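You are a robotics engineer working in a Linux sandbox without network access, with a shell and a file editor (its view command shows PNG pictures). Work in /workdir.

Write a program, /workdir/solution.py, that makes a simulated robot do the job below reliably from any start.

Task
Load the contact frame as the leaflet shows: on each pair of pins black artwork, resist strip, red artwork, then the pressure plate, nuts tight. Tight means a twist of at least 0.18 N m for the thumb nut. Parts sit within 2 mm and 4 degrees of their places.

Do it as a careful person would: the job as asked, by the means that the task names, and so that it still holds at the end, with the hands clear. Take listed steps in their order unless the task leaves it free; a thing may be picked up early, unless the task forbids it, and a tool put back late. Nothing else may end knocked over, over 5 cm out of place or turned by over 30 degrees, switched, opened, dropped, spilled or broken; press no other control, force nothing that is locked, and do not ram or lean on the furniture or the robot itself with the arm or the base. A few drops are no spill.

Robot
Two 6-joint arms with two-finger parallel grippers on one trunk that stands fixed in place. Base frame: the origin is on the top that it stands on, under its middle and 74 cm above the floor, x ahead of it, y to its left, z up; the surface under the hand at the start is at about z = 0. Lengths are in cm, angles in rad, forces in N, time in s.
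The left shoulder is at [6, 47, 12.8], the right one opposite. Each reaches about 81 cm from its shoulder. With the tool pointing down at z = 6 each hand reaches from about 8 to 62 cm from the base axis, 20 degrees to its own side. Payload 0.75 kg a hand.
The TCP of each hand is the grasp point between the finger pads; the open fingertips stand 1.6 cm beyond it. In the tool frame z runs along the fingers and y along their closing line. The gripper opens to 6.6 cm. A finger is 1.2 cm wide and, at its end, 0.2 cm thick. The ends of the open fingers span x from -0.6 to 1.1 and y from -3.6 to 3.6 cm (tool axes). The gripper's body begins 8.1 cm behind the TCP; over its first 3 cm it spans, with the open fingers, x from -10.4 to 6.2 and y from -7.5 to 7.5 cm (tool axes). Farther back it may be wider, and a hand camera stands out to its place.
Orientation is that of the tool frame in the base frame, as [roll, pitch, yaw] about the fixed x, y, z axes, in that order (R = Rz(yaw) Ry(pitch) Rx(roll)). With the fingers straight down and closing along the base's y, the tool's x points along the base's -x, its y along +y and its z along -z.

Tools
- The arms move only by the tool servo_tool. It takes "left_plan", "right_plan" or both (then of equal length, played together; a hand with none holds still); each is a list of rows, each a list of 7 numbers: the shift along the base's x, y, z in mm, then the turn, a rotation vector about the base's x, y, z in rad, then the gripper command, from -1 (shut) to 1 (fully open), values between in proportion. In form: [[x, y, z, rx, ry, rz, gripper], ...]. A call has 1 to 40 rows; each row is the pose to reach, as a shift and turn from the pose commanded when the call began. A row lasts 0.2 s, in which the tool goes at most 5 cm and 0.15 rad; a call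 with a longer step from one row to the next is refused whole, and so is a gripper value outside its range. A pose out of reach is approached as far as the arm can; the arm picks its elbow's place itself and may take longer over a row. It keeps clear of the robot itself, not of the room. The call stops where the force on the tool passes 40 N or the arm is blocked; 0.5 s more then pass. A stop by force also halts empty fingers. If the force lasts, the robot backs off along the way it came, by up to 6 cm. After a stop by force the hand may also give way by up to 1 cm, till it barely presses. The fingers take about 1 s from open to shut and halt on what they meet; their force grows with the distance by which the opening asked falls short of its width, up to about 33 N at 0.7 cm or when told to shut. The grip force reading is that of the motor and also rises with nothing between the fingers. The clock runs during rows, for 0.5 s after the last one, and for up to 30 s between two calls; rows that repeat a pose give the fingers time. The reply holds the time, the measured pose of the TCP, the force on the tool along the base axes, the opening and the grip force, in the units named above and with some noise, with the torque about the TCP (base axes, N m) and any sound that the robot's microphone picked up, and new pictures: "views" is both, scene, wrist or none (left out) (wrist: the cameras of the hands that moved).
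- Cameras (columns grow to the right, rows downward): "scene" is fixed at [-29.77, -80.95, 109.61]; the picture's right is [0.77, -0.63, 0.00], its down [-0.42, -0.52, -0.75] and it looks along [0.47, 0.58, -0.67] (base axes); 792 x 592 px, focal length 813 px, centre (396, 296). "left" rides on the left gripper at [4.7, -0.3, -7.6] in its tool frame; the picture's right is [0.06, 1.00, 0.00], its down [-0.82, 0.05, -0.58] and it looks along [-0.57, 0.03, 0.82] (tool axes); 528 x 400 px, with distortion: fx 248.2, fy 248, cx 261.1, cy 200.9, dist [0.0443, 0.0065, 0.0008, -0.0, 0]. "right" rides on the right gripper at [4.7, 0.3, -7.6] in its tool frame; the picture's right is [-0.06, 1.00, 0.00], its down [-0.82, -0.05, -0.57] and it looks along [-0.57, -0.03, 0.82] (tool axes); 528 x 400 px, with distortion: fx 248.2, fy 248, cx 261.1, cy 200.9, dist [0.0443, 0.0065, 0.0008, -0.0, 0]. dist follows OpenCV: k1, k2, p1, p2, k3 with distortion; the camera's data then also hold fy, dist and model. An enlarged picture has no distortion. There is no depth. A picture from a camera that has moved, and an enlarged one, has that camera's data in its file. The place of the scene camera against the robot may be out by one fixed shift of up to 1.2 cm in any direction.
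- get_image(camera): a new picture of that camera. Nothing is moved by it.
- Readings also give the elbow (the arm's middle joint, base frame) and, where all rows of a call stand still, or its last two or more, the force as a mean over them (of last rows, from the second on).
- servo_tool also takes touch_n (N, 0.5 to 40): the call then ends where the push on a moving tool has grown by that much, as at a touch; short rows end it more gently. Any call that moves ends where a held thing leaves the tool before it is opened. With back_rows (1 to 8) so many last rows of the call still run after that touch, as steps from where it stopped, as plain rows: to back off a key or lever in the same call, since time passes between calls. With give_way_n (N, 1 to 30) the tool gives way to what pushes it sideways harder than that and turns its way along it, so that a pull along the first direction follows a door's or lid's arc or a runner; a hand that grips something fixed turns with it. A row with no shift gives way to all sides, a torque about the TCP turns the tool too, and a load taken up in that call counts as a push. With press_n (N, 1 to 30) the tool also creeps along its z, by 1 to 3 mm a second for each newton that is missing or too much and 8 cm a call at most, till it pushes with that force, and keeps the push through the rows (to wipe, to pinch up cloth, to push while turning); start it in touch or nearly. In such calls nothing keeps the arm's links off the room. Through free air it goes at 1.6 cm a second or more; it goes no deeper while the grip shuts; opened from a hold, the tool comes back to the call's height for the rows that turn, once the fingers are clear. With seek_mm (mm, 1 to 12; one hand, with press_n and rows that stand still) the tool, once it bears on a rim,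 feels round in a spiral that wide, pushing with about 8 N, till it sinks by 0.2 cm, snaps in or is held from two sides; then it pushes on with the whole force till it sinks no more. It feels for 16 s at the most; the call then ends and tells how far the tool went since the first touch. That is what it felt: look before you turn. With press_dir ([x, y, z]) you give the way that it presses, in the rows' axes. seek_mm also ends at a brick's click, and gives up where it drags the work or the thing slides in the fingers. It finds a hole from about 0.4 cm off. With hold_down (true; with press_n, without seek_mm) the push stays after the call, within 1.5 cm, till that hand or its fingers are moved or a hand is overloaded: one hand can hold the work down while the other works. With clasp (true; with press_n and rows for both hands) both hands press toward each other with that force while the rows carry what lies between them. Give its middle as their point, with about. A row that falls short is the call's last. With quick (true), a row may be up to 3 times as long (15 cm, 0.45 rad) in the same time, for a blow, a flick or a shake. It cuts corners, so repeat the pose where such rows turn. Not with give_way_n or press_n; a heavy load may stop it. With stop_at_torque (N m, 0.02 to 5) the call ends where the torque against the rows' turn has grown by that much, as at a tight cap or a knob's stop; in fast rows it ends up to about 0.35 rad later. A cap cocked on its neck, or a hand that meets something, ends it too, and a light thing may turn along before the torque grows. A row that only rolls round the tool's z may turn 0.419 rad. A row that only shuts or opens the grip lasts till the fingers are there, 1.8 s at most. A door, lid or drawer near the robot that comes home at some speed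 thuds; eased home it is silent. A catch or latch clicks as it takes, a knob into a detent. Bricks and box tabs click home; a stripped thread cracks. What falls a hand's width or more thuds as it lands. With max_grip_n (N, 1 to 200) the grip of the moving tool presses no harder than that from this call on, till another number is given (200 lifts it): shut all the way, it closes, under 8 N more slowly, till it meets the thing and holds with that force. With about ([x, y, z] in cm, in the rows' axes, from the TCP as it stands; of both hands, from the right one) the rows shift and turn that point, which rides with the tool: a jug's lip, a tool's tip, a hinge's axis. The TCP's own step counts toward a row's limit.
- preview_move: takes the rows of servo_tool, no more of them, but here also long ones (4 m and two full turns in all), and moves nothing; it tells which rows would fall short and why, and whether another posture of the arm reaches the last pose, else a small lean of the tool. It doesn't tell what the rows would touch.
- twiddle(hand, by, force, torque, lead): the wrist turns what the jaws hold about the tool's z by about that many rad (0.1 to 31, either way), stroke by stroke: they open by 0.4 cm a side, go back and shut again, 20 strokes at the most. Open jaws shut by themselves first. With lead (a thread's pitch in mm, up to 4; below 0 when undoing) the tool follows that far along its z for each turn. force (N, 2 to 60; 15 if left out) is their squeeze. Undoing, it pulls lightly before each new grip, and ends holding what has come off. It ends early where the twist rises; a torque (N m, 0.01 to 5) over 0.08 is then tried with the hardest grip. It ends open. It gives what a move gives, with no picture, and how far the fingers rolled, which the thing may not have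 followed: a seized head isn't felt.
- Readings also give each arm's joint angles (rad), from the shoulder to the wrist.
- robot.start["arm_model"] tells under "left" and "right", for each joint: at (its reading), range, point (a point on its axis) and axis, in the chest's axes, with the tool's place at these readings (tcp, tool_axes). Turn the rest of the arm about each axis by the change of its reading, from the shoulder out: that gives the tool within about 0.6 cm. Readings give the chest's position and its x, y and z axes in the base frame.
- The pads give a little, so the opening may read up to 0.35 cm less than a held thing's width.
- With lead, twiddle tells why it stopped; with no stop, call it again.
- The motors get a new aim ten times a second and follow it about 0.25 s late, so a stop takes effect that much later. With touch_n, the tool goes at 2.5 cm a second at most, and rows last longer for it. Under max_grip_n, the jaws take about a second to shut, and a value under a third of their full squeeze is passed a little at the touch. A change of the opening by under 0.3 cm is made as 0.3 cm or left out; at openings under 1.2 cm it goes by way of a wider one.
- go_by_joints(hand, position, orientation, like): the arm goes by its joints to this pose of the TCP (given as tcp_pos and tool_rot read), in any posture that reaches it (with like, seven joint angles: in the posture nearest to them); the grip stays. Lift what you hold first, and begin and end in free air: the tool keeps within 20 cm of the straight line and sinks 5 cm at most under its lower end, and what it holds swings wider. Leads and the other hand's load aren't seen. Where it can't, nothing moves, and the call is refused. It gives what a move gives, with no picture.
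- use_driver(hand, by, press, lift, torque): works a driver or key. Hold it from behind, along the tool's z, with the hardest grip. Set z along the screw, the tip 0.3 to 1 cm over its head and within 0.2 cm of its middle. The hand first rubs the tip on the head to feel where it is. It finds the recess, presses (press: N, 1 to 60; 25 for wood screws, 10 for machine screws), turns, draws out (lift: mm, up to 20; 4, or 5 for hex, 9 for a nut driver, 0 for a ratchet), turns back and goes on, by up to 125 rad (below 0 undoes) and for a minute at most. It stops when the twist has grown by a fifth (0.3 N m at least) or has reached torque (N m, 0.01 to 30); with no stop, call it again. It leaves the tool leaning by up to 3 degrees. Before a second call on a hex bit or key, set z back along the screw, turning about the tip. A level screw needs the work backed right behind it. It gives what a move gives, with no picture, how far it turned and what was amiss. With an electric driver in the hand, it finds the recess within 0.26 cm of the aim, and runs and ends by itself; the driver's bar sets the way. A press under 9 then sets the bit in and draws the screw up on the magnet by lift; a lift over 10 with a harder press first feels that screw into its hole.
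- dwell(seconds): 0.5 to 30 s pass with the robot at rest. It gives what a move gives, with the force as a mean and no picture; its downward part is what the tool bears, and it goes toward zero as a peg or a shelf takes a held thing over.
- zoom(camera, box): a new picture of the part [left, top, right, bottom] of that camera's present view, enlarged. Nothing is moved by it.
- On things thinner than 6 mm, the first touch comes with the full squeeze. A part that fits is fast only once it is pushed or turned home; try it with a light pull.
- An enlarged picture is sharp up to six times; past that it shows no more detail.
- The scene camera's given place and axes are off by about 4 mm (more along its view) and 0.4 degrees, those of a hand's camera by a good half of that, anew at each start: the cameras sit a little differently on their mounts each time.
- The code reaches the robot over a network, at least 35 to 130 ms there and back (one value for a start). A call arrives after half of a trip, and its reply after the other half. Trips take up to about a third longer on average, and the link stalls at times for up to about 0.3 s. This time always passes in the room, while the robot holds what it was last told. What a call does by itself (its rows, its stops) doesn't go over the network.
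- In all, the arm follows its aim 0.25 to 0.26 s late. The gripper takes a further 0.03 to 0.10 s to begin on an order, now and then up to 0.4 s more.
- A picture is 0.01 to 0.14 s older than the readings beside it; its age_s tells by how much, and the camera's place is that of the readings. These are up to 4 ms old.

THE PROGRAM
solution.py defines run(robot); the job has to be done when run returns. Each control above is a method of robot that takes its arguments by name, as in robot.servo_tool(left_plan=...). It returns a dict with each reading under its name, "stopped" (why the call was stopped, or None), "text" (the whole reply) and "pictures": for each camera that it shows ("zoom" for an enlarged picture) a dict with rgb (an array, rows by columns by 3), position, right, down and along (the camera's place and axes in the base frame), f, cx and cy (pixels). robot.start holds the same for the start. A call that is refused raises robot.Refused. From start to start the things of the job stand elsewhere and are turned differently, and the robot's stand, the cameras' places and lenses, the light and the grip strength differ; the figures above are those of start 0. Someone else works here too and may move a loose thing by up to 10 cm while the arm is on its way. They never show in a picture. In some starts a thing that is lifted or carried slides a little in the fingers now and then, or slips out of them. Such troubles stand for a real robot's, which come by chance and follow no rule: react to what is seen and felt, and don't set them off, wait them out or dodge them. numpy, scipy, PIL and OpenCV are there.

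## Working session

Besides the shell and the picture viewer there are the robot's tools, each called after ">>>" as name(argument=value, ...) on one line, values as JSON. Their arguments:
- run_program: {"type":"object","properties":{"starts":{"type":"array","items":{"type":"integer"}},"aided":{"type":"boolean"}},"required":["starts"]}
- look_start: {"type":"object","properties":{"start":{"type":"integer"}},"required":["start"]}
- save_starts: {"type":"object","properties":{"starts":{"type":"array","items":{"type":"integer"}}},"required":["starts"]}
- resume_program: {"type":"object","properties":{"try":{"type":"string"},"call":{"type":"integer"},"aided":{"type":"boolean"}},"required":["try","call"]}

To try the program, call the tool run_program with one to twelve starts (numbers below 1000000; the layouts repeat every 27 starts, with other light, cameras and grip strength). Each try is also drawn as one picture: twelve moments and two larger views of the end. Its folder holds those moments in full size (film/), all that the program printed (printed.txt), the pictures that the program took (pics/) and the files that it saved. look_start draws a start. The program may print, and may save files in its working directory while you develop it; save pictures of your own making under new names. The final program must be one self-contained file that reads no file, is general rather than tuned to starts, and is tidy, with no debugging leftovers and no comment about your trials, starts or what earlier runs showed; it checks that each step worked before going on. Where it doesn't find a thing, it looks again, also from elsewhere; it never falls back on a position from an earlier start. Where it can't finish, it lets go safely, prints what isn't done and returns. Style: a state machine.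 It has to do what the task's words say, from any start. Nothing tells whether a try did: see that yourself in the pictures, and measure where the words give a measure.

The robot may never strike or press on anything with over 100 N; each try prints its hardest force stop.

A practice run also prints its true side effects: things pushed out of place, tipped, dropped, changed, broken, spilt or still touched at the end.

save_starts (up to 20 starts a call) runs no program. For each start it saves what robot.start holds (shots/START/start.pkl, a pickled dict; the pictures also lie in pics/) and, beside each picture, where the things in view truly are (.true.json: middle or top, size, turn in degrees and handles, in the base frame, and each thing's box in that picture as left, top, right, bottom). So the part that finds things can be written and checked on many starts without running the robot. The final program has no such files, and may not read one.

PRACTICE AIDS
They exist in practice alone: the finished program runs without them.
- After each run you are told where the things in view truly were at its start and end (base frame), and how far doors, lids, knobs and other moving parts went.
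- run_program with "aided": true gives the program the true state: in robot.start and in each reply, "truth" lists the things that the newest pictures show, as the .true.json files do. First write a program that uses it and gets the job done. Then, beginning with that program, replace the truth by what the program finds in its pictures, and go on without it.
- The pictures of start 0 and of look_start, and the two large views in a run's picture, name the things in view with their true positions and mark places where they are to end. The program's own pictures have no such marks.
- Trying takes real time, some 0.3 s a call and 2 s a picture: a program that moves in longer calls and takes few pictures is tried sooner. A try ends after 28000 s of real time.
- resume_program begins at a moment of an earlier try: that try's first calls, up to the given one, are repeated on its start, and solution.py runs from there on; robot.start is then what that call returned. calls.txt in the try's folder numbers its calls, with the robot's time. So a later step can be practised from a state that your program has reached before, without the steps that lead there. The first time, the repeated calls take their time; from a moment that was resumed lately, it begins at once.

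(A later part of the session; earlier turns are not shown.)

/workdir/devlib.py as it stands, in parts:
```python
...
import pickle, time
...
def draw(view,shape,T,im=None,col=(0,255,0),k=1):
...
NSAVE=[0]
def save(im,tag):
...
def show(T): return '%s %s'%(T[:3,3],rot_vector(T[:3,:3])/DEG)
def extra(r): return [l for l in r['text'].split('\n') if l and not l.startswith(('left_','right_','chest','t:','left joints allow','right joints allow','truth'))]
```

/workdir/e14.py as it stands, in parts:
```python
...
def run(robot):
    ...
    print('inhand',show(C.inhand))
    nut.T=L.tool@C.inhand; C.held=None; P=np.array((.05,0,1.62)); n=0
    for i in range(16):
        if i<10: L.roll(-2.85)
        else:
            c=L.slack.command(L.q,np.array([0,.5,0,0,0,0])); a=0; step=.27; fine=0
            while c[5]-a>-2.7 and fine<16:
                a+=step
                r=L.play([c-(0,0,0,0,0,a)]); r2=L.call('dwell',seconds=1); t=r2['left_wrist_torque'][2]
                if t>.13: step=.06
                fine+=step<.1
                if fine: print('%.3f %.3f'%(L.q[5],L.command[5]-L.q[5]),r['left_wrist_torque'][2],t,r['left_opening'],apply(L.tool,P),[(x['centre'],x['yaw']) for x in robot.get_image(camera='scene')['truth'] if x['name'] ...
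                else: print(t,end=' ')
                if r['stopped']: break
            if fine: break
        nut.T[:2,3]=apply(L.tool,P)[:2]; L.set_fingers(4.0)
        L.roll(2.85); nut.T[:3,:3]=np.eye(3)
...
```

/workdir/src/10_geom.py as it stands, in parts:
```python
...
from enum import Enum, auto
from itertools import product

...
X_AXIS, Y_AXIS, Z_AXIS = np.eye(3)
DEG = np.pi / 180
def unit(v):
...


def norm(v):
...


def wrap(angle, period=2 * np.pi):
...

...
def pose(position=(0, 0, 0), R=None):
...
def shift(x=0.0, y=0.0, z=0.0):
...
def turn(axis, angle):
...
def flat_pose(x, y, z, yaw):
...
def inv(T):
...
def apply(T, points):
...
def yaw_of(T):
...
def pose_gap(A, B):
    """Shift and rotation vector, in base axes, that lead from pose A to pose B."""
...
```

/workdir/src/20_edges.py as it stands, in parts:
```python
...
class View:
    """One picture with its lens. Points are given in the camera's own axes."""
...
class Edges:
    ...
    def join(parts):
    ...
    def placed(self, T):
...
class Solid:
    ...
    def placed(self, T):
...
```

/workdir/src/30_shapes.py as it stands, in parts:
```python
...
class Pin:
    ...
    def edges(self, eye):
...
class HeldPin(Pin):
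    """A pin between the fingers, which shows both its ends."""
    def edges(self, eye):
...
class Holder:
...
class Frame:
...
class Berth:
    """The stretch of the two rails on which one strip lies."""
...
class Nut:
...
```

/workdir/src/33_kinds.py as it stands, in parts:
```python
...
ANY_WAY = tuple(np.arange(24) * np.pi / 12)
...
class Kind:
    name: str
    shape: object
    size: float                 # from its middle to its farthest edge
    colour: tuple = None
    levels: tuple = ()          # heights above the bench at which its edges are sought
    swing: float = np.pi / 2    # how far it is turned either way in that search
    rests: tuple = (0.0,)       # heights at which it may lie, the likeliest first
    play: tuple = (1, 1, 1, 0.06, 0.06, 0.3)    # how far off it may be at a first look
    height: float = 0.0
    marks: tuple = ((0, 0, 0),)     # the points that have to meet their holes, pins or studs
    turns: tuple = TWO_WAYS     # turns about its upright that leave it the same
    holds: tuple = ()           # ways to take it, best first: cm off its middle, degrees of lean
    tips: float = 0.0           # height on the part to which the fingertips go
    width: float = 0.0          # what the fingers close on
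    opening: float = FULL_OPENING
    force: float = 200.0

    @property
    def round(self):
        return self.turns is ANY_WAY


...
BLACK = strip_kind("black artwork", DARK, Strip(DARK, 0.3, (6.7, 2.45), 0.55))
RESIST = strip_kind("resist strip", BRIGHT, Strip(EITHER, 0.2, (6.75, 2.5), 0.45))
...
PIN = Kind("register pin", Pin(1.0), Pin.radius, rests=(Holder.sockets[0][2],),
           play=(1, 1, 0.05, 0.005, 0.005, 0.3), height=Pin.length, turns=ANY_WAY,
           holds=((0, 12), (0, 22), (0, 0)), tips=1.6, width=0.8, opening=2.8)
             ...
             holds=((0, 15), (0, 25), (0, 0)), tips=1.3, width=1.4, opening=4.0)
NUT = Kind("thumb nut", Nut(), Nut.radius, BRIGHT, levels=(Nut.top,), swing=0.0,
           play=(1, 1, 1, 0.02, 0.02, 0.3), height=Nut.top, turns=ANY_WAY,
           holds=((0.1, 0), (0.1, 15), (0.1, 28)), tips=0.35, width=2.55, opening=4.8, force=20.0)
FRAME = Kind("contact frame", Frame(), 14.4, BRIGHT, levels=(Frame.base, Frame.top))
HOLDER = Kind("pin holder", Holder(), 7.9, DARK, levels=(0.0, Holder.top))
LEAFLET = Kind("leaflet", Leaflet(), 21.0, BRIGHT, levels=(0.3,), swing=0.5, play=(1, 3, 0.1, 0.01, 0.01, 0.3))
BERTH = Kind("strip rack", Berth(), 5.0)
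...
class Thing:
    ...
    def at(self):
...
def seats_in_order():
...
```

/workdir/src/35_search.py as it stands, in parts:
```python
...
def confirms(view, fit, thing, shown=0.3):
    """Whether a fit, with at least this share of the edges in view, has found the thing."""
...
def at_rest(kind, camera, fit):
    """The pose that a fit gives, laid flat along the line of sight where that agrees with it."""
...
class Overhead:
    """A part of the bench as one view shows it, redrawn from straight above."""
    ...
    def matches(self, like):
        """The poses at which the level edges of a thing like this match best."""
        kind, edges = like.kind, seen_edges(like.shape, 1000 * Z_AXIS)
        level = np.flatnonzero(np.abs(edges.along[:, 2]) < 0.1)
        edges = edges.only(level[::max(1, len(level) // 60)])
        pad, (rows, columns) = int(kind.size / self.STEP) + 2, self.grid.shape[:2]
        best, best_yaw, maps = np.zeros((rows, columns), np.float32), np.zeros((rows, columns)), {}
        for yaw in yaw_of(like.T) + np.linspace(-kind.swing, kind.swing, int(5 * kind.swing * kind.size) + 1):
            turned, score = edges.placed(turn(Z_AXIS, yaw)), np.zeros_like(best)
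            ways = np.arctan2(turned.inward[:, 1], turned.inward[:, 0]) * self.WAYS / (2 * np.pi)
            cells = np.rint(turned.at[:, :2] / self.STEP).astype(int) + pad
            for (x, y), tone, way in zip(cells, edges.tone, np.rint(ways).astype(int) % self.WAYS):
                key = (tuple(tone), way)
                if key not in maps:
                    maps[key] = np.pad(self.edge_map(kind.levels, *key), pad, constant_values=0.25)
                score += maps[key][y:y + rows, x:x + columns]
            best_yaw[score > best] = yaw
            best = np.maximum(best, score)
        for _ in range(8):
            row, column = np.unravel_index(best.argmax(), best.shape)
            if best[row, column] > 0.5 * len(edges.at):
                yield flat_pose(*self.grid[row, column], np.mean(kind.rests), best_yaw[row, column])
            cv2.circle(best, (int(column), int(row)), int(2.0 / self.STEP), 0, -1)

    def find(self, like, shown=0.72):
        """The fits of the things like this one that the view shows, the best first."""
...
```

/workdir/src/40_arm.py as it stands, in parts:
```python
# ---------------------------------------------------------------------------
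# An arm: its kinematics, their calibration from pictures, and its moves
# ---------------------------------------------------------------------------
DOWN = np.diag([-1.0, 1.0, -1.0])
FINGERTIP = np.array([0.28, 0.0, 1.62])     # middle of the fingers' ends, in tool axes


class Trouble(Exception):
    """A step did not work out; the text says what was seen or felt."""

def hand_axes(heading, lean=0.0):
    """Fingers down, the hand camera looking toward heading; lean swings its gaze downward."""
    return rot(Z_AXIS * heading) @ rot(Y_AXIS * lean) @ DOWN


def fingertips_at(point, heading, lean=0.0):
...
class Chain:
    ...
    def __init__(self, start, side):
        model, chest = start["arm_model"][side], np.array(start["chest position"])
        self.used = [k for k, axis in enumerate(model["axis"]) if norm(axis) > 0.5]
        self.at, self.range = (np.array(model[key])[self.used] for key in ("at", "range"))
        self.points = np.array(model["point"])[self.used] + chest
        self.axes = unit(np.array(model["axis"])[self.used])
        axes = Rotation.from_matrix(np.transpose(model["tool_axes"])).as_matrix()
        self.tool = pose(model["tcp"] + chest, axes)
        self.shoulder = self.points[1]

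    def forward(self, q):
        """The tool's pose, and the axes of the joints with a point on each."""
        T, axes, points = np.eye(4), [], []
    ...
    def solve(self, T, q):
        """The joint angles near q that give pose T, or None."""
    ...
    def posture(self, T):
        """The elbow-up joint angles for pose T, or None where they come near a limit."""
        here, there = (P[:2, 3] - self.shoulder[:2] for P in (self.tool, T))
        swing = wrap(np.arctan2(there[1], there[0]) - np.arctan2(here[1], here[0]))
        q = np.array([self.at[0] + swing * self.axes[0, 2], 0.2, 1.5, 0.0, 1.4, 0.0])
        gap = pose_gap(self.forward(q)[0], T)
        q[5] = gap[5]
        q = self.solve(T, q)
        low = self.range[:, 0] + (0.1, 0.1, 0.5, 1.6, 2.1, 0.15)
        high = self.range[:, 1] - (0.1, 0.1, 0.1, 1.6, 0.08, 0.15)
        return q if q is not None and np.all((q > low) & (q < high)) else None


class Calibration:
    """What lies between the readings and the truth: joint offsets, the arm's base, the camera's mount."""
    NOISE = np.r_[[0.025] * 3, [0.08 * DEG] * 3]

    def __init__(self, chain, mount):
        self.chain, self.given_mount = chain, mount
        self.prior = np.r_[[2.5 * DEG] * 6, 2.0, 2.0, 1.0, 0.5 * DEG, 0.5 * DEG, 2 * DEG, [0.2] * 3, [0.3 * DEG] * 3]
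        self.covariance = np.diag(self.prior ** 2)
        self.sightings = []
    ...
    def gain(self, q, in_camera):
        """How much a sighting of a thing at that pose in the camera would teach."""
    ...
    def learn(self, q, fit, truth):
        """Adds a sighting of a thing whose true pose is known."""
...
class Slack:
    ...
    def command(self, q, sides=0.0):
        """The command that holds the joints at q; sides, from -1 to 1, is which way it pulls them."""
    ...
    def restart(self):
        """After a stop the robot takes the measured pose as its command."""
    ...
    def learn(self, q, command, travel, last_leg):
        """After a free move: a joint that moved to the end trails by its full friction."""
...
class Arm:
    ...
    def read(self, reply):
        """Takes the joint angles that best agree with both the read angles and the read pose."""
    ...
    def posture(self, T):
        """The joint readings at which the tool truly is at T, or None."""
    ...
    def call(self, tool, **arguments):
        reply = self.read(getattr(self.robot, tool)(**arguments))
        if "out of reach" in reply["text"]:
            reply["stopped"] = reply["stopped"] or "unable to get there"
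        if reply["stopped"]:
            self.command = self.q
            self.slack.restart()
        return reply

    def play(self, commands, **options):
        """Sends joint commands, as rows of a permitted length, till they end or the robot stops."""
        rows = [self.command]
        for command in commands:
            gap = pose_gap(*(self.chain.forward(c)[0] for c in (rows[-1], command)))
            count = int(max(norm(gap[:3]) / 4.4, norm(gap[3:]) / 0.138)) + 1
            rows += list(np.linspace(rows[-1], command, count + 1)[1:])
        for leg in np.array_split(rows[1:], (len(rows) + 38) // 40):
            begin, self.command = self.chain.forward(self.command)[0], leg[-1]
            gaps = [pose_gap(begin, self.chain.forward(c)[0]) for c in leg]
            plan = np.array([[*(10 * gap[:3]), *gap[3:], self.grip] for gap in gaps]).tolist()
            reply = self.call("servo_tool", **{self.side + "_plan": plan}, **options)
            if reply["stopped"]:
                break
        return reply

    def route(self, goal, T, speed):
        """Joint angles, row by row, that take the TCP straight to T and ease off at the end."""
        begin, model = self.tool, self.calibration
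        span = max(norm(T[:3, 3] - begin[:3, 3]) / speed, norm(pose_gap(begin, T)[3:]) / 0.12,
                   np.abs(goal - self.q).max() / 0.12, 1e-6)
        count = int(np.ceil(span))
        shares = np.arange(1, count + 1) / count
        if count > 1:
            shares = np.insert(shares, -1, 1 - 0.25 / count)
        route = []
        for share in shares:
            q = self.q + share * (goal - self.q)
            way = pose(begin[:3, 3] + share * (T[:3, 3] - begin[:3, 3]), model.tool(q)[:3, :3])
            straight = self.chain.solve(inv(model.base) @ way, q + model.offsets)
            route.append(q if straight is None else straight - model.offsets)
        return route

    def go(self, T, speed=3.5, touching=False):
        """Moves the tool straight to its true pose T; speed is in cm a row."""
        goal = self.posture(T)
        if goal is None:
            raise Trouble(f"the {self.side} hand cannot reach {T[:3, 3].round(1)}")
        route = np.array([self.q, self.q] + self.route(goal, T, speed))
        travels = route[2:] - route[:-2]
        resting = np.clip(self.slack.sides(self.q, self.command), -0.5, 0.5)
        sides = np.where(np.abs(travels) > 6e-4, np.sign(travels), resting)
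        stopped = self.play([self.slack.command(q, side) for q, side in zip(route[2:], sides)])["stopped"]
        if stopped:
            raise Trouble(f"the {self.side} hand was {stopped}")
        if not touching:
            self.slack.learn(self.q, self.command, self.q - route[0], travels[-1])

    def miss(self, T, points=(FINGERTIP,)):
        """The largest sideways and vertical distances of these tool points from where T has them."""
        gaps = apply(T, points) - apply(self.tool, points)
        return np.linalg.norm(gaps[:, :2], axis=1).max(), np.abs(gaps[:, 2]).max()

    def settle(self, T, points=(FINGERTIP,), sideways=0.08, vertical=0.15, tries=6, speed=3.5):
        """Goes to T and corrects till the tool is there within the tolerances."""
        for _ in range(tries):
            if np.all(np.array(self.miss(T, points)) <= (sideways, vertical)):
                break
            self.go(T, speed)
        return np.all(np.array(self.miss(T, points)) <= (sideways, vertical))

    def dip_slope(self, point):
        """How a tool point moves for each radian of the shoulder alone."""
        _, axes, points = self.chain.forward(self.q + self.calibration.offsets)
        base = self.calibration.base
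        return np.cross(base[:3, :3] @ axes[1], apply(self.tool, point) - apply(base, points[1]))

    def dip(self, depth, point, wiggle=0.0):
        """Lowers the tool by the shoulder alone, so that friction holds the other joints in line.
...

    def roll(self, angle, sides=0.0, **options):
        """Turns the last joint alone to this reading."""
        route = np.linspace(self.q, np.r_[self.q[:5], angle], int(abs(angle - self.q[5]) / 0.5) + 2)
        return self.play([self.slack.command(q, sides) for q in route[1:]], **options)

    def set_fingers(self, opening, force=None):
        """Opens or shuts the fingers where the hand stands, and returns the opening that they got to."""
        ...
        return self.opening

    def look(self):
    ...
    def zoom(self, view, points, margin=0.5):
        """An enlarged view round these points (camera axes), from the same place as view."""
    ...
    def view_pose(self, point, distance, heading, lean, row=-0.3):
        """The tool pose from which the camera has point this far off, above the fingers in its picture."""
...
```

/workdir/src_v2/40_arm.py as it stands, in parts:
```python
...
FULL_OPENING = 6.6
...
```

```bash
cd /workdir; python3 - <<'E'
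s=open('src/33_kinds.py').read()
s=s.replace("    rests: tuple = (0.0,) ","    match: float = 0.5          # the least share of its edges that a find must match\n    rests: tuple = (0.0,) ")
s=s.replace("levels=(Nut.top,), swing=0.0,","levels=(Nut.top,), swing=0.0, match=0.72,")
s=s.replace("levels=(0.0, Holder.top))","levels=(0.0, Holder.top), match=0.7)")
s=s.replace("levels=(0.3,), swing=0.5, play=(1, 3, 0.1, 0.01, 0.01, 0.3))","levels=(0.3,), swing=0.5, match=0.75,\n               play=(1, 3, 0.1, 0.01, 0.01, 0.3))")
open('src/33_kinds.py','w').write(s)
s=open('src/35_search.py').read()
s=s.replace("> 0.5 * len(edges.at)","> kind.match * len(edges.at)")
open('src/35_search.py','w').write(s)

s=open('src/40_arm.py').read()
s=s.replace('''        self.shoulder = self.points[1]
''','''        self.shoulder = self.points[1]
        self.low = self.range[:, 0] + (0.1, 0.1, 0.5, 1.6, 2.1, 0.15)
        self.high = self.range[:, 1] - (0.1, 0.1, 0.1, 1.6, 0.08, 0.15)
''')
a=s.index("        q = self.solve(T, q)\n        low"); b=s.index("class Calibration")
s=s[:a]+'''        q = self.solve(T, q)
        return q if q is not None and np.all((q > self.low) & (q < self.high)) else None

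    def strain(self, q):
        """A cost that grows with the wrist's roll and toward the joints' limits."""
        room = np.minimum(q - self.low, self.high - q) / (0.2, 0.2, 0.4, 0.2, 0.2, 0.15)
        return 0.2 * abs(q[5]) + 2.5 * np.sum(np.maximum(1 - room, 0) ** 2)


'''+s[b:]
s=s.replace('''    def miss(self, T, points''','''    def raised(self, T):
        """Pose T lifted to travelling height, and drawn in as far as the arm's reach requires."""
        rise = TRAVEL_HEIGHT - apply(T, FINGERTIP)[2]
        if rise < 1.5:
            return T
        inward = unit((self.chain.shoulder - T[:3, 3]) * (1, 1, 0))
        choices = [pose(rise * (Z_AXIS + pull * inward)) @ T for pull in (0, 0.4, 0.8)]
        return next((P for P in choices if self.posture(P) is not None), choices[0])

    def travel(self, T):
        """Goes to T over the things on the bench."""
        now = self.tool
        for waypoint in (self.raised(now), self.raised(T)):
            if waypoint is not now and waypoint is not T:
                self.go(waypoint)
        self.go(T)

    def may_travel(self, T):
        """Whether the robot would let the arm go to T, clear of its trunk and of the other arm."""
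        stops = [self.q] + [self.posture(P) for P in (self.raised(T), T)]
        if any(q is None for q in stops):
            return False
        route = [q for a, b in zip(stops, stops[1:]) for q in np.linspace(a, b, 7)[1:]]
        plan = self.plan([self.slack.command(q) for q in route])
        return "every row is in reach" in self.robot.preview_move(**plan)["text"]

    def miss(self, T, points''')
s=s.replace('''    def play(self, commands, **options):''','''    def plan(self, commands):
        """Joint commands as rows for the robot."""
        begin = self.chain.forward(self.command)[0]
        gaps = np.array([pose_gap(begin, self.chain.forward(command)[0]) for command in commands])
        return {self.side + "_plan": np.c_[10 * gaps[:, :3], gaps[:, 3:], [self.grip] * len(gaps)].tolist()}

    def play(self, commands, **options):''')
s=s.replace('''            begin, self.command = self.chain.forward(self.command)[0], leg[-1]
            gaps = [pose_gap(begin, self.chain.forward(c)[0]) for c in leg]
            plan = np.array([[*(10 * gap[:3]), *gap[3:], self.grip] for gap in gaps]).tolist()
            reply = self.call("servo_tool", **{self.side + "_plan": plan}, **options)
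            if reply["stopped"]:
                break
        return reply
''','''            reply = self.call("servo_tool", **self.plan(leg), **options)
            self.command = leg[-1]
        return reply
''').replace('''"""Sends joint commands, as rows of a permitted length, till they end or the robot stops."""''','''"""Sends joint commands, as rows of a permitted length."""''')
s=s.replace('''        if "out of reach" in reply["text"]:
            reply["stopped"] = reply["stopped"] or "unable to get there"
        if reply["stopped"]:
            self.command = self.q
            self.slack.restart()
        return reply
''','''        if reply["stopped"] or "out of reach" in reply["text"]:
            self.command = self.q
            self.slack.restart()
            raise Trouble(f"the {self.side} hand stopped: {reply['stopped'] or 'out of reach'}")
        return reply
''')
s=s.replace('''        stopped = self.play([self.slack.command(q, side) for q, side in zip(route[2:], sides)])["stopped"]
        if stopped:
            raise Trouble(f"the {self.side} hand was {stopped}")
''','''        self.play([self.slack.command(q, side) for q, side in zip(route[2:], sides)])
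''')
s=s.replace("FINGERTIP = np.array([0.28, 0.0, 1.62])     # middle of the fingers' ends, in tool axes\n","FINGERTIP = np.array([0.28, 0.0, 1.62])     # middle of the fingers' ends, in tool axes\nTRAVEL_HEIGHT = 9.0\n")
a=s.index("    def settle("); b=s.index("    def dip_slope")
s=s[:a]+'''    def settle(self, T, points=(FINGERTIP,), sideways=0.08, vertical=0.15, touching=False):
        """Goes to T and corrects till the tool is there within the tolerances, or gives up near it."""
        for _ in range(6):
            if np.all(np.array(self.miss(T, points)) <= (sideways, vertical)):
                return
            self.go(T, touching=touching)
        if max(self.miss(T, points)) > 0.45:
            raise Trouble(f"the {self.side} hand is held off {T[:3, 3].round(1)}")

'''+s[b:]
a=s.index("    def roll("); b=s.index("    def set_fingers")
s=s[:a]+'''    def roll(self, angle, step=7.0, enough=np.inf):
        """Turns the last joint alone to this reading, bearing down lightly.

        Ends early, and returns True, where two steps in a row meet a twist (N m) of enough.
        """
        route = np.linspace(self.q, np.r_[self.q[:5], angle], int(abs(angle - self.q[5]) / step) + 2)
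        twists_felt = [0.0]
        for begin, end in zip(route, route[1:]):
            leg = np.linspace(begin, end, int(abs(end[5] - begin[5]) / 0.5) + 2)[1:]
            reply = self.play([self.slack.command(q, 0.5 * np.eye(6)[1]) for q in leg])
            twists_felt.append(reply[self.side + "_wrist_torque"][2])
            if min(twists_felt[-2:]) >= enough:
                return True
        return False

'''+s[b:]
s=s.replace("def route(self, goal, T, speed):","def route(self, goal, T):").replace("/ speed, norm(pose_gap","/ 3.5, norm(pose_gap").replace('''    def go(self, T, speed=3.5, touching=False):
        """Moves the tool straight to its true pose T; speed is in cm a row."""''','''    def go(self, T, touching=False):
        """Moves the tool straight to its true pose T; touching, where it may meet something."""''').replace("self.route(goal, T, speed)","self.route(goal, T)")
open('src/40_arm.py','w').write(s)
E
cat > src/50_bench.py <<'E'
# ---------------------------------------------------------------------------
# What is known about the bench
# ---------------------------------------------------------------------------


def hand_outline(opening):
    """Points on the fingers and on the gripper's body, in tool axes."""
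    fingers = [(x, side * (opening / 2 + out), z) for side in (-1, 1)
               for z, out, xs in ((1.62, 0.3, (-0.3, 1.0)), (0.3, 0.8, (-0.5, 1.3)),
                                  (-1.0, 1.4, (-0.7, 1.7)), (-4.0, 2.7, (-1.2, 2.6))) for x in xs]
    body = [(x, side * y, z) for side in (-1, 1)
            for x, y, z in ((2.5, 7.5, -8.1), (-2.5, 7.5, -8.1), (2.5, 4, -8.1), (-2.5, 4, -8.1), (6.2, 2.3, -7.6),
                            (-6.5, 2.5, -8.1), (-10.4, 2.5, -8.1), (-10.4, 0, -8.1), (-10.4, 2.5, -13))]
    return np.array(fingers), np.array(body)


class Bench:
    """The frame with its seats, and the things round it."""

    def __init__(self):
        self.seats = seats_in_order()
        self.frame = Thing(FRAME, np.eye(4), Frame(self.seats))
        self.home = None    # where the frame is to stay
        self.things = []

    def seated(self, seat):
        """The seat's part as it is meant to sit."""
        return Thing(seat.kind, self.frame.T @ shift(*seat.at), seat.shape)

    def loose(self, kind):
        """The known things of a kind, the nearest to the frame first."""
        things = [thing for thing in self.things if thing.kind is kind]
        return sorted(things, key=lambda thing: norm(thing.at - self.frame.at))

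    def lacking(self):
        """The kinds of which fewer are known than the empty seats call for."""
        needs = [LEAFLET] + [seat.kind for seat in self.seats if not seat.filled]
        return [kind for kind in dict.fromkeys(needs) if len(self.loose(kind)) < needs.count(kind)]

    def is_mistaken(self, thing):
        """Whether a find is really a part already seated, a bare bed, or a picture on the leaflet."""
        reach = 0.25 * thing.kind.size + 1.2
        for seat in self.seats:
            lookalike = seat.kind is thing.kind if seat.filled else (seat.kind, thing.kind) == (BLACK, RESIST)
            if lookalike and norm((self.seated(seat).at - thing.at)[:2]) < reach:
                return True
        places = [apply(inv(leaflet.T), thing.at) for leaflet in self.loose(LEAFLET)]
        return thing.kind is not LEAFLET and any(x > 0 and abs(y) < 21 + x / 2 for x, y, _ in places)

    def note(self, thing):
        """Keeps a find, unless the same thing has been seen better before."""
        twins = [other for other in self.loose(thing.kind)
                 if norm((other.at - thing.at)[:2]) < 0.5 * thing.kind.size + 1.5]
        if all(thing.spread <= twin.spread for twin in twins):
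            self.things = [other for other in self.things + [thing] if other not in twins and not self.is_mistaken(other)]
            if thing in self.things and thing.at[2] == Berth.top:
                self.note(Thing(BERTH, shift(z=-Berth.top) @ thing.T, spread=thing.spread))

    def forget(self, thing):
        self.things = [other for other in self.things if other is not thing]

    def gaps(self, points, but=None):
        """How far each point is from the nearest known thing."""
        solids = [solid for thing in self.things + [self.frame] if thing is not but for solid in thing.solids]
        return np.min([solid.distance(points) for solid in solids], axis=0)

    def crowding(self, T, opening, but=None):
        """A cost that grows as a hand at T comes near to things; infinite where it would hit one."""
        fingers, body = (apply(T, points) for points in hand_outline(opening))
        gaps = self.gaps(np.vstack([fingers, body]), but)
        finger_gap, body_gap = gaps[:len(fingers)].min(), min(gaps[len(fingers):].min(), body[:, 2].min())
        if finger_gap < -0.3 or body_gap < 0.5:
            return np.inf
        return 2 * max(0, 1 - finger_gap / 0.8) ** 2 + 4 * max(0, 1 - body_gap / 3) ** 2

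    def free_places(self, kind):
        """Poses on bare bench between the frame and the robot where a part could be laid, the nearest first."""
        outline = kind.shape.edges(1000 * Z_AXIS).at[::4] * (1, 1, 0)
        offsets = sorted(product(np.arange(-24, 25, 2.0), np.arange(-32, 33, 2.0)), key=norm)
        for offset, yaw in product(offsets, (0.0,) if kind.round else (np.pi / 2, 0.0)):
            T = flat_pose(*(self.frame.at[:2] + offset), 0.0, yaw)
            points = apply(T, outline)
            if points[:, 0].min() > 12 and self.gaps(points + 0.4 * Z_AXIS).min() > 2.5:
                yield T
E
cat > src/60_hand.py <<'E'
# ---------------------------------------------------------------------------
# What a hand can do at the bench
# ---------------------------------------------------------------------------

NUT_IN_HAND = np.array([0.05, 0.0, 1.62])   # the point of the fingers that a nut is turned about
STROKE = 2.85                               # the wrist rolls from this angle to its opposite
TIGHT_READING = 0.28                        # N m: the twist asked for, the wrist's friction and a margin


@dataclass
class Choice:
    """A pose that the hand could take, with its cost and what it stands for."""
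    cost: float
    T: np.ndarray
    meaning: object = None


class Hand(Arm):
    def __init__(self, robot, side, bench):
        super().__init__(robot, side)
        self.bench = bench
        self.load = None    # the thing that it holds, with its pose in tool axes

    @property
    def calibrated(self):
        return len(self.calibration.sightings) >= 5

    def park(self):
        self.travel(fingertips_at(np.r_[self.chain.shoulder[:2] + (26, 0), 22], 0.0))

    # ----- choosing poses

    def rated(self, choices, opening, but=None):
        """The choices that the arm can reach and leave again, the cheapest first."""
        rated = []
        for choice in choices:
            postures = [self.posture(T) for T in (choice.T, shift(z=3) @ choice.T, self.raised(choice.T))]
            if all(q is not None for q in postures):
                cost = choice.cost + self.chain.strain(postures[1]) + self.bench.crowding(choice.T, opening, but)
                rated += [Choice(cost, choice.T, choice.meaning)] if cost < np.inf else []
        return sorted(rated, key=lambda choice: choice.cost)

    def first_allowed(self, choices):
        return next((choice for choice in choices[:30] if self.may_travel(choice.T)), None)

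    def grasps(self, part):
        """Ways to take a part; each stands for the tool's pose in the part's axes."""
        kind, choices = part.kind, []
        tips = kind.tips if abs(part.at[2] - Berth.top) < 0.3 else max(kind.tips, 0.0)
        for (rank, (back, lean)), angle in product(enumerate(kind.holds), kind.turns):
            hold = turn(Z_AXIS, angle) @ fingertips_at(np.array([-back, 0, tips]), 0.0, lean * DEG)
            choices.append(Choice(0.6 * rank, part.T @ hold, hold))
        return self.rated(choices, kind.opening, part)

    def viewpoints(self, point, distances, leans):
        """Poses from which the camera has a point in view, at these distances and leans (degrees)."""
        return self.rated([Choice(abs(lean - 15) / 15, self.view_pose(point, distance, heading, lean * DEG))
                           for distance, lean, heading in product(distances, leans, ANY_WAY[::2])], FULL_OPENING)

    # ----- seeing

    def see(self):
        view = self.look()
        if self.load:
            view.blockers = [solid.placed(inv(self.calibration.mount)) for solid in self.load.solids]
        return view

    def fit(self, view, thing, T, freedom, reach):
        """Fits a thing expected at T in the camera, with an enlarged picture if it is small."""
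        views = [view]
        if thing.kind.round:
            views.append(self.zoom(view, apply(T, thing.shape.edges(inv(T)[:3, 3]).at)))
        return fit_shape(views, thing.shape, T, freedom, reach)

    def sight(self, thing, freedom, reach, view=None):
        """Checks that a thing is about where it is believed to be, and returns the fit."""
        view = view or self.see()
        fit = self.fit(view, thing, inv(self.camera) @ thing.T, freedom, reach)
        if not confirms(view, fit, thing, shown=0.15):
            raise NotSeen(thing)
        return fit

    def track(self, part, closeness=1.0):
        """Corrects the pose of a loose part; closeness scales how far off it may be."""
        fit = self.sight(part, closeness * np.array(part.kind.play), 0.15 + 0.55 * closeness)
        part.T = at_rest(part.kind, self.camera, fit)

    def lookouts(self, near, area):
        """Goes from one high view to the next over an area, beginning at a place, and yields them."""
        grid = [area + (x, y, 0) for x, y in product((-17, 0, 17), (-24, 0, 24))]
        grid.sort(key=lambda point: norm(point - near))
        headings = {}
        for k, point in 2 * list(enumerate([near] + grid)):
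            choices = self.viewpoints(point, (32,), (15, -5, -25))
            choice = self.first_allowed([choice for choice in choices if k not in headings
                                         or abs(wrap(yaw_of(choice.T) - headings[k])) > 1])
            if choice and (k == 0 or norm(point - near) > 5):
                headings[k] = yaw_of(choice.T)
                self.travel(choice.T)
                yield self.see(), self.camera

    def calibrate(self, thing, count, leans):
        """Learns the arm's true kinematics from views of a thing, each chosen to teach the most."""
        model, aim = self.calibration, thing.at + 2 * Z_AXIS
        choices = self.viewpoints(aim, (16, 22, 30), leans)
        for _ in range(count + 4):
            if len(model.sightings) >= count:
                break
            for choice in choices:
                expected = inv(choice.T @ model.mount) @ thing.T
                choice.meaning = (-model.gain(self.posture(choice.T), expected) if model.sightings
                                  else choice.cost - norm(expected[:3, 3]))
            choice = self.first_allowed(sorted(choices, key=lambda choice: choice.meaning))
            if choice is None:
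                break
            self.travel(choice.T)
            self.learn_from(thing)
            choices = [other for other in choices if other is not choice and self.posture(other.T) is not None]
        if not self.calibrated:
            raise NotSeen(thing)

    def learn_from(self, thing):
        view, T = self.see(), inv(self.camera) @ thing.T
        doubt = self.calibration.doubt(self.q, T)[:3].max()
        if doubt > 0.15:
            fits = Overhead(view, self.camera, thing.at, 2 + 3 * doubt).find(thing, shown=0.3)
            T = min((fit.T for fit in fits), key=lambda found: norm((found - T)[:3, 3]), default=T)
        fit = self.fit(view, thing, T, (2, 2, 2, 0.15, 0.15, 1), 0.5)
        if confirms(view, fit, thing):
            self.calibration.learn(self.q, fit, thing.T)

    # ----- taking and putting

    def holds(self, kind):
        return -0.45 < self.opening - kind.width < 0.45

    def pick(self, part, hold):
        """Takes a part with the tool at pose hold in the part's axes, and lifts it clear."""
        kind = part.kind
        over = kind.height - kind.tips + 0.8
        self.grip = 2 * kind.opening / FULL_OPENING - 1
        self.travel(self.raised(shift(z=over) @ part.T @ hold))
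        self.track(part)
        self.go(shift(z=over) @ part.T @ hold)
        self.track(part, 0.25)
        grasp = part.T @ hold
        self.settle(shift(z=over - 0.4) @ grasp, sideways=0.15, vertical=0.3)
        self.settle(grasp, sideways=0.12, vertical=0.1, touching=apply(grasp, FINGERTIP)[2] < 0.2)
        in_hand = inv(self.tool) @ part.T
        in_hand[1, 3] = 0.0
        self.set_fingers(0, kind.force)
        if not self.holds(kind):
            raise Trouble(f"the fingers closed to {self.opening} cm on the {kind.name}")
        self.bench.forget(part)
        self.load = Thing(kind, in_hand, HeldPin() if kind is PIN else None)
        for height in (0.6, 1.6, 3.0):
            self.go(shift(z=height) @ grasp, touching=height < 2)
        self.measure(0.4)

    def measure(self, reach=0.25):
        """Finds how the load sits between the fingers, and returns the picture."""
        load, view = self.load, self.see()
        if not self.holds(load.kind):
            raise Trouble(f"the {load.kind.name} has left the fingers")
        T = inv(self.calibration.mount) @ load.T
        views = [copy.copy(view)]
        views[0].blockers = []
        freedom = (0.2, 0.1, 0.1, 0.03, 0.06, 0.03)
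        if load.kind.round:
            views.append(self.zoom(view, apply(T, load.shape.edges(inv(T)[:3, 3]).at)))
            freedom = (0.1, 0.1, 0.04, 0.04, 0.04, 0.001)
            for each in views:
                each.free = np.ones_like(each.free)
        fit = fit_shape(views, load.shape, T, freedom, reach)
        if fit.support < 0.4:
            raise Trouble(f"the {load.kind.name} is not seen between the fingers")
        load.T = self.calibration.mount @ fit.T
        return view

    def best_turn(self, T, height):
        """The cheapest of the equivalent turns with which the load can be brought to a height over T."""
        kind = self.load.kind
        turns = [turn(Z_AXIS, angle) for angle in kind.turns]
        choices = [Choice(0.0, T @ shift(z=height) @ each @ inv(self.load.T), each) for each in turns]
        return self.first_allowed(self.rated(choices, kind.width + 1.2))

    def release(self):
        self.set_fingers(self.load.kind.width + 1.2)
        self.load = None
        self.go(shift(z=3) @ self.tool)

    def set_down(self, T):
        """Lays the load on the bench at pose T."""
        def goal(height):
            return shift(z=height) @ T @ inv(self.load.T)
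        kind, low = self.load.kind, max(0.08, 0.08 - apply(inv(self.load.T), FINGERTIP)[2])
        self.travel(goal(low + 2))
        self.measure()
        self.settle(goal(low + 0.5), sideways=0.3, vertical=0.2)
        self.settle(goal(low), sideways=0.3, vertical=0.1, touching=True)
        self.release()
        self.bench.note(Thing(kind, T))

    def insert(self, seat):
        """Brings the load onto its hole, pins or studs, and lets go only once it has gone in."""
        frame, load, kind = self.bench.frame, self.load, seat.kind
        choice = self.best_turn(frame.T @ shift(*seat.at), seat.let_go)
        if choice is None:
            raise Trouble(f"the {kind.name} cannot be brought to its place as it is held")

        def goal(height):
            return frame.T @ shift(*seat.at) @ shift(z=height) @ choice.meaning @ inv(load.T)

        def height_over_entry():
            marks = apply(load.T, kind.marks)
            return (apply(self.tool, marks) - apply(goal(seat.entry), marks))[:, 2]

        self.travel(goal(seat.entry + 6))
        frame.T = self.camera @ self.sight(frame, (0.3, 0.3, 0.15, 0.008, 0.008, 0.02), 0.5).T
        for attempt in range(6):
            self.go(goal(seat.entry + 0.7), touching=attempt > 0)
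            view = self.measure()
            frame.T = self.camera @ self.sight(frame, (0.05, 0.05, 0.05, 0.003, 0.003, 0.005), 0.25, view).T
            marks = apply(load.T, kind.marks)
            middle = marks.mean(0)
            slope = self.dip_slope(middle)
            lead = pose(0.22 * slope / slope[2] * (1, 1, 0))
            self.settle(lead @ goal(seat.entry + 0.2), marks, 0.07, 0.1)
            self.dip(height_over_entry().mean() + (0.8 if kind.round else 0.55), middle)
            if height_over_entry().max() > -0.35:
                self.dip(height_over_entry().mean() + 0.8, middle, wiggle=0.05)
            if not kind.round:
                self.measure()
            if height_over_entry().max() < -0.25:
                break
        else:
            raise Trouble(f"the {kind.name} does not go into its place")
        height = seat.entry + height_over_entry().mean()
        while height > seat.let_go + 0.01:
            height = max(height - 0.6, seat.let_go)
            self.go(goal(height), touching=True)
        self.release()

    # ----- screwing

    def over_nut(self, nut, height=0.0, roll=None):
        """The upright tool pose that grips a nut, at the wrist's present roll or at this one."""
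        def upright(heading):
            R = hand_axes(heading)
            return pose(nut.at + (0, 0, NUT.tips + height) - R @ NUT_IN_HAND, R)
        T = upright(yaw_of(self.tool) + np.pi)
        if roll is not None:
            T = upright(0.0)
            T = upright((roll - self.posture(T)[5]) * self.chain.forward(self.posture(T))[1][5, 2])
        return T

    def screw(self, seat, gap_left=None):
        """Turns a nut down, stroke by stroke, till this gap is left under it, or till it is tight."""
        frame, nut = self.bench.frame, self.bench.seated(seat)
        nut.T = shift(z=seat.let_go / 2) @ nut.T
        self.grip = 2 * 4.0 / FULL_OPENING - 1
        self.travel(self.over_nut(nut, 3.0, STROKE - 0.1))
        nut.T = self.camera @ self.sight(nut, (0.5, 0.5, 0.4, 0.005, 0.005, 0.001), 0.6).T
        self.go(self.over_nut(nut))
        for _ in range(14):
            self.roll(STROKE)
            nut.T = self.camera @ self.sight(nut, (0.3, 0.3, 0.15, 0.005, 0.005, 0.001), 0.5).T
            gap = nut.at[2] - seat.at[2]
            if gap_left is not None and gap < gap_left:
                break
            self.settle(self.over_nut(nut), (NUT_IN_HAND,), 0.07, 0.15)
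            self.set_fingers(0, 200)
            if not self.holds(NUT):
                raise Trouble("the fingers missed the nut")
            tight = self.roll(-STROKE, 0.25 if gap < 0.3 else 7.0, TIGHT_READING)
            nut.T[:2, 3] = apply(self.tool, NUT_IN_HAND)[:2]
            home = apply(self.bench.home, seat.at)
            if norm((home - nut.at)[:2]) > 0.2:
                self.go(pose((home - nut.at) * (1, 1, 0)) @ self.tool, touching=True)
                nut.T[:2, 3] = apply(self.tool, NUT_IN_HAND)[:2]
            self.set_fingers(4.0)
            if tight:
                break
        else:
            raise Trouble("the nut does not come tight")
        self.go(shift(z=3) @ self.tool)
E
cat > src/70_job.py <<'E'
# ---------------------------------------------------------------------------
# The job, as a state machine
# ---------------------------------------------------------------------------


class State(Enum):
    START = auto()
    FIND_FRAME = auto()
    CALIBRATE = auto()
    SURVEY = auto()
    NEXT_STEP = auto()
    FIND_PART = auto()
    PICK = auto()
    PASS_ON = auto()
    PLACE = auto()
    CHECK = auto()
    SCREW = auto()
    INSPECT = auto()
    RECOVER = auto()
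    GIVE_UP = auto()
    LEAVE = auto()
    DONE = auto()


class Job:
    TROUBLES_PER_STEP = 8

    def __init__(self, robot):
        self.robot, self.bench = robot, Bench()
        self.main, self.helper = (Hand(robot, side, self.bench) for side in ("left", "right"))
        self.hand = self.main           # the hand that is at work; the other one is parked
        self.seat = None                # the seat that is being filled
        self.part = None                # the loose part that is meant for it
        self.last_seen = None           # where a part that has gone missing was
        self.frame_known = False
        first, second = self.bench.seats[-2:]
        # A nut tightened alone would tip the plate, so the first is only run down before the second is tight.
        self.screwing = [(first, 0.15), (second, None), (first, None), (second, None)]
        self.trouble, self.troubles = None, 0

    def run(self):
        state = State.START
        while state is not State.DONE:
            try:
                state = getattr(self, state.name.lower())()
            except (Trouble, self.robot.Refused) as trouble:
                print(f"{state.name}: {trouble}")
                self.trouble, self.troubles = trouble, self.troubles + 1
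                state = {State.GIVE_UP: State.LEAVE, State.LEAVE: State.DONE}.get(state, State.RECOVER)
                if state is State.RECOVER and self.troubles > self.TROUBLES_PER_STEP:
                    state = State.GIVE_UP
        self.report()

    # ----- helpers

    def use(self, hand):
        if hand is not self.hand:
            self.hand.park()
            self.hand = hand
        return hand

    def scene_view(self):
        view = View(self.robot.get_image(camera="scene")["pictures"]["scene"])
        return view, view.read_pose

    def search(self, kinds, near):
        """Looks over the bench, from near a place outward, till none of these kinds is lacking."""
        bench = self.bench
        for k, sight in enumerate(self.use(self.main).lookouts(near, bench.frame.at)):
            for view, camera in [sight] + ([self.scene_view()] if k % 6 == 5 else []):
                overhead = Overhead(view, camera, bench.frame.at, 40)
                for thing in (thing for kind in bench.lacking() for thing in overhead.things(kind)):
                    bench.note(thing)
            if not set(kinds) & set(bench.lacking()):
                break

    # ----- states

    def start(self):
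        for hand in (self.helper, self.main):
            hand.park()
        return State.FIND_FRAME

    def find_frame(self):
        frame, middle = self.bench.frame, np.array([32.0, 0.0, 0.0])
        near = frame.at if self.main.calibrated else middle + (0, 15, 0)
        sights = [] if self.main.calibrated else [self.scene_view()]
        for view, camera in chain(sights, self.use(self.main).lookouts(near, middle)):
            fits = Overhead(view, camera, middle, 42).find(frame, shown=0.5)
            if fits:
                self.bench.home = frame.T = at_rest(FRAME, camera, fits[0])
                self.frame_known = True
                return State.NEXT_STEP if self.main.calibrated else State.CALIBRATE
        raise Trouble("the contact frame is nowhere to be seen")

    def calibrate(self):
        self.main.calibrate(self.bench.frame, 10, leans=(-25, -8, 10, 28))
        return State.SURVEY

    def survey(self):
        self.search(self.bench.lacking(), self.bench.frame.at + (17, 0, 0))
        return State.NEXT_STEP

    def next_step(self):
        if self.hand.load:
            return State.PLACE if self.hand is self.main else State.PASS_ON
        self.seat = next((seat for seat in self.bench.seats if not seat.filled), None)
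        if self.seat:
            return State.FIND_PART
        return State.SCREW if self.screwing else State.INSPECT

    def find_part(self):
        kind = self.seat.kind
        if self.last_seen is not None or not self.bench.loose(kind):
            self.search([kind], self.bench.frame.at if self.last_seen is None else self.last_seen)
            self.last_seen = None
        if not self.bench.loose(kind):
            raise Trouble(f"no {kind.name} is to be seen")
        self.part = self.bench.loose(kind)[0]
        return State.PICK

    def pick(self):
        """The main hand takes the part; where that is awkward or impossible, the helper does."""
        part, hand = self.part, self.main
        grasp = hand.first_allowed(hand.grasps(part))
        if grasp is None or grasp.cost > AWKWARD:
            other = next(iter(self.helper.grasps(part)), None)
            if other and (grasp is None or other.cost + 1 < grasp.cost):
                hand = self.use(self.helper)
                if not hand.calibrated:
                    hand.calibrate(part, 7, leans=(-8, 10, 28))
                grasp = hand.first_allowed(hand.grasps(part))
        if grasp is None:
            raise Trouble(f"the {part.kind.name} at {part.at.round(1)} cannot be reached")
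        self.use(hand).pick(part, grasp.meaning)
        self.part = None
        return State.NEXT_STEP

    def pass_on(self):
        """The helper lays its load where the main hand can take it with ease."""
        kind = self.helper.load.kind
        for T in self.bench.free_places(kind):
            choice = self.helper.best_turn(T, 0.5)
            if choice and choice.cost < AWKWARD and any(
                    grasp.cost < AWKWARD - 1 for grasp in self.main.grasps(Thing(kind, T))):
                self.helper.set_down(T @ choice.meaning)
                return State.NEXT_STEP
        raise Trouble(f"there is no place to pass the {kind.name} on")

    def place(self):
        self.main.insert(self.seat)
        return State.CHECK

    def check(self):
        """Looks whether the part that was let go has come to sit in its place."""
        seat, part = self.seat, self.bench.seated(self.seat)
        rest = seat.let_go if seat.kind is NUT else 0.0
        self.last_seen = part.at
        freedom = (0.05, 0.05, 0.3, 0.02, 0.02, 0.001) if seat.kind.round else (0.3, 0.3, 0.3, 0.05, 0.05, 0.05)
        fit = self.main.sight(Thing(part.kind, shift(z=rest) @ part.T, part.shape), freedom, 0.4)
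        gap = pose_gap(part.T, self.main.camera @ fit.T)
        if norm(gap[:2]) > 0.2 or gap[2] > rest + 0.25 or norm(gap[3:]) > 3 * DEG:
            raise Trouble(f"the {seat.kind.name} sits {gap[:3].round(2)} cm off its place")
        seat.filled, self.last_seen, self.troubles = True, None, 0
        return State.NEXT_STEP

    def screw(self):
        self.main.sight_frame()
        self.main.screw(*self.screwing[0])
        self.screwing.pop(0)
        self.troubles = 0
        return State.NEXT_STEP

    def inspect(self):
        return State.LEAVE

    def recover(self):
        hand, trouble = self.hand, self.trouble
        hand.call("dwell", seconds=1.0)
        if hand.load and not hand.holds(hand.load.kind):
            self.last_seen, hand.load = apply(hand.tool, FINGERTIP) * (1, 1, 0), None
        if not hand.load and hand.grip == -1:
            hand.set_fingers(min(hand.opening + 1.5, FULL_OPENING))
        if apply(hand.tool, FINGERTIP)[2] < TRAVEL_HEIGHT - 3:
            hand.go(shift(z=3) @ hand.tool, touching=True)
        if self.part:
            self.last_seen = self.part.at
            self.bench.forget(self.part)
            self.part = None
        if isinstance(trouble, NotSeen) and trouble.thing is self.bench.frame:
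            self.frame_known = False
        if not self.frame_known:
            return State.FIND_FRAME
        return State.NEXT_STEP if self.main.calibrated else State.CALIBRATE

    def give_up(self):
        hand = self.hand
        if hand.load:
            for T in self.bench.free_places(hand.load.kind):
                choice = hand.best_turn(T, 0.5)
                if choice:
                    hand.set_down(T @ choice.meaning)
                    break
        return State.LEAVE

    def leave(self):
        self.hand.park()
        return State.DONE

    def report(self):
        left = [f"a {seat.kind.name} is not in its place" for seat in self.bench.seats if not seat.filled]
        left += ["the nuts are not tight"] if self.screwing else []
        print("Not done: " + "; ".join(left) + "." if left else "The contact frame is loaded and its nuts are tight.")


AWKWARD = 3.5


def run(robot):
    Job(robot).run()
E
python3 - <<'E'
s=open('/workdir/src/10_geom.py').read().replace("from itertools import product","from itertools import chain, product"); open('/workdir/src/10_geom.py','w').write(s)
s=open('/workdir/src/40_arm.py').read().replace('''def hand_axes(''','''class NotSeen(Trouble):
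    def __init__(self, thing):
        super().__init__(f"the {thing.kind.name} is not seen at {thing.at.round(1)}")
        self.thing = thing


def hand_axes(''',1); open('/workdir/src/40_arm.py','w').write(s)
s=open('/workdir/src/60_hand.py').read().replace('''    def lookouts(''','''    def sight_frame(self):
        """Corrects the frame's pose from a view above it."""
        frame = self.bench.frame
        choice = self.first_allowed(self.viewpoints(frame.at + 3 * Z_AXIS, (22,), (15, 0)))
        if choice is None:
            raise NotSeen(frame)
        self.travel(choice.T)
        frame.T = at_rest(FRAME, self.camera, self.sight(frame, (0.5, 0.5, 0.1, 0.005, 0.005, 0.04), 0.7))

    def lookouts(''',1); open('/workdir/src/60_hand.py','w').write(s)
E
cat > trace.py <<'E'
# ---- tracing (development only)
LOG=open('log.txt','w',buffering=1); CALLS=[0]; DBG={'fits':True}
def log(*a): print('[%d]'%CALLS[0],*a,file=LOG)
class Counting:
    def __init__(s,r): s.r=r; s.start=r.start; s.Refused=r.Refused; s.t=0
    def __getattr__(s,n):
        f=getattr(s.r,n)
        def g(**k):
            CALLS[0]+=1; r=f(**k); s.t=r.get('t',s.t)
            if 'truth' in r: s.truth=r['truth']
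            if n in('servo_tool','dwell'):
                x=[l for l in extra(r) if not l.startswith(('servo_tool','dwell'))]
                if r['stopped'] or any(w in r['text'] for w in('sound','thud','click','crack')): log('REPLY',r['stopped'],x)
            return r
        return g
_fit=fit_shape; INSEARCH=[0]
def fit_shape(views,shape,T,freedom,reach):
    r=_fit(views,shape,T,freedom,reach)
    if not INSEARCH[0]:
        im=draw(views[-1],shape,r.T); cv2.putText(im,'%d s%.2f v%.2f'%(CALLS[0],r.support,r.shown),(330,18),0,.55,(255,255,255),1,cv2.LINE_AA); save(im,type(shape).__name__)
        log('   fit d%03d'%NSAVE[0],type(shape).__name__,'s%.2f v%.2f d%.0f'%(r.support,r.shown,norm(T[:3,3])),show(inv(T)@r.T))
    return r
def wrapm(cls,name,fmt=None,search=False):
    f=getattr(cls,name)
    def g(s,*a,**k):
        INSEARCH[0]+=search
        try: r=f(s,*a,**k)
        except Exception as e:
            if fmt: log('  ',name,'RAISED',e)
            raise
        finally: INSEARCH[0]-=search
        if fmt:
            t=fmt(s,a,r)
            if t: log('  ',name,t)
        return r
    setattr(cls,name,g)
def th(t): return '%s(%.1f,%.1f,%.2f|%.0f)'%(t.kind.name,*t.at,yaw_of(t.T)/DEG)
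def hl(T): z=T[:3,2]; return 'tips%s head%.0f lean%.0f'%(apply(T,FINGERTIP).round(1),wrap(yaw_of(T)+np.pi)/DEG,np.arcsin(T[2,0])/DEG)
wrapm(Overhead,'find',None,True); wrapm(Overhead,'things',lambda s,a,r:' '.join(th(t) for t in r),True)
wrapm(Hand,'first_allowed',lambda s,a,r:'%s n%d '%(s.side,len(a[0]))+('None' if r is None else 'k%d cost%.1f %s'%([c is r for c in a[0]].index(True),r.cost,hl(r.T))))
wrapm(Arm,'set_fingers',lambda s,a,r:'%s -> %s tips%s'%(a,r,apply(s.tool,FINGERTIP)))
wrapm(Arm,'dip',lambda s,a,r:'%.2f mark%s'%(a[0],apply(inv(s.bench.frame.T)@s.tool,apply(s.load.T,s.load.kind.marks)).round(2).tolist()))
wrapm(Arm,'settle',lambda s,a,r:'miss %.2f %.2f'%s.miss(*a[:2]))
_play=Arm.play; TW=[]
def play(s,c,**k):
    r=_play(s,c,**k); TW.append(r[s.side+'_wrist_torque'][2]); return r
Arm.play=play
_roll=Arm.roll
def roll(s,*a):
    TW.clear(); r=_roll(s,*a)
    if len(a)>1: log('   roll',a,r,'q6 %.2f'%s.q[5],np.array(TW),'open',s.opening,apply(s.tool,NUT_IN_HAND))
    return r
Arm.roll=roll
wrapm(Hand,'sight',lambda s,a,r:('nut at %s'%(s.camera@r.T)[:3,3]) if a[0].kind is NUT else None)
for st in State:
    if st is not State.DONE:
        def mk(n):
            f=getattr(Job,n)
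            def g(s):
                if n!='next_step': log(n.upper(),'t=%.0f'%s.robot.t,s.hand.side,(s.seat.kind.name,s.seat.at) if s.seat else '',th(s.part) if s.part else '')
                if n=='recover': log('TROUBLE',s.trouble)
                return f(s)
            setattr(Job,n,g)
        mk(st.name.lower())
def run(robot):
    t0=time.process_time(); Job(Counting(robot)).run(); print('cpu %.0f'%(time.process_time()-t0))
E
./mk.sh devlib.py trace.py; python3 s6.py '[6,7,8,9,10,13,17,19,23,26]'; python3 s6.py h | grep '!'
```

```text
1792 solution.py
 6   s BBSS !S[30. 25.  1.]  !S[30. 15.  1.] TTPNNppppL(54,25)F 2.3s
 7   s BBSS !S[32. 24.  1.]  !S[32. 14.  1.] TTPNNpppp !p[62. 17.  0.] L(57,19)F 2.3s
 8   s BBS !S[31. 24.  1.] TTNNppppL(65,15) 2.1s
 9   s B !S[31. 25.  1.] STNNpppp !p[63. 30.  0.]  2.1s
10   s BBSS !S[32. 14.  1.]  !S[32. 24.  1.] TTPNNppppL(55,19)F 2.3s
13   s BS !S[31. 14.  1.]  !S[31. 24.  1.] STNNppppF 2.2s
17   s BBSS !S[31. 26.  1.] TNNpppp 2.1s
19   s BBSTTNNppppL(64,25) 2.1s
23   s BBSS !S[32. 24.  1.]  !S[32. 14.  1.] TPNNppppL(56,14)F 2.2s
26   s BB !S[32. 24.  1.] S !S[31. 14.  1.] STTPNNpppp !p[60. 15.  0.] L(55,16)F 2.2s
 5 120  !S[30. 24.  2.] z2.2 !S[31. 13.  1.] PppppF 1.9s
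 5 300 BSTN !N[66. 18.  0.]  1.8s
20   0 BPL(54,15) !L[67.  2.  0.] (67,2) 1.9s
20 120  !S[30. 24.  2.] z2.0 !S[31. 13.  1.] PppppF 1.9s
22 120  !S[30. 23.  2.] z2.2 !S[31. 12.  1.] PppppF 2.0s
```

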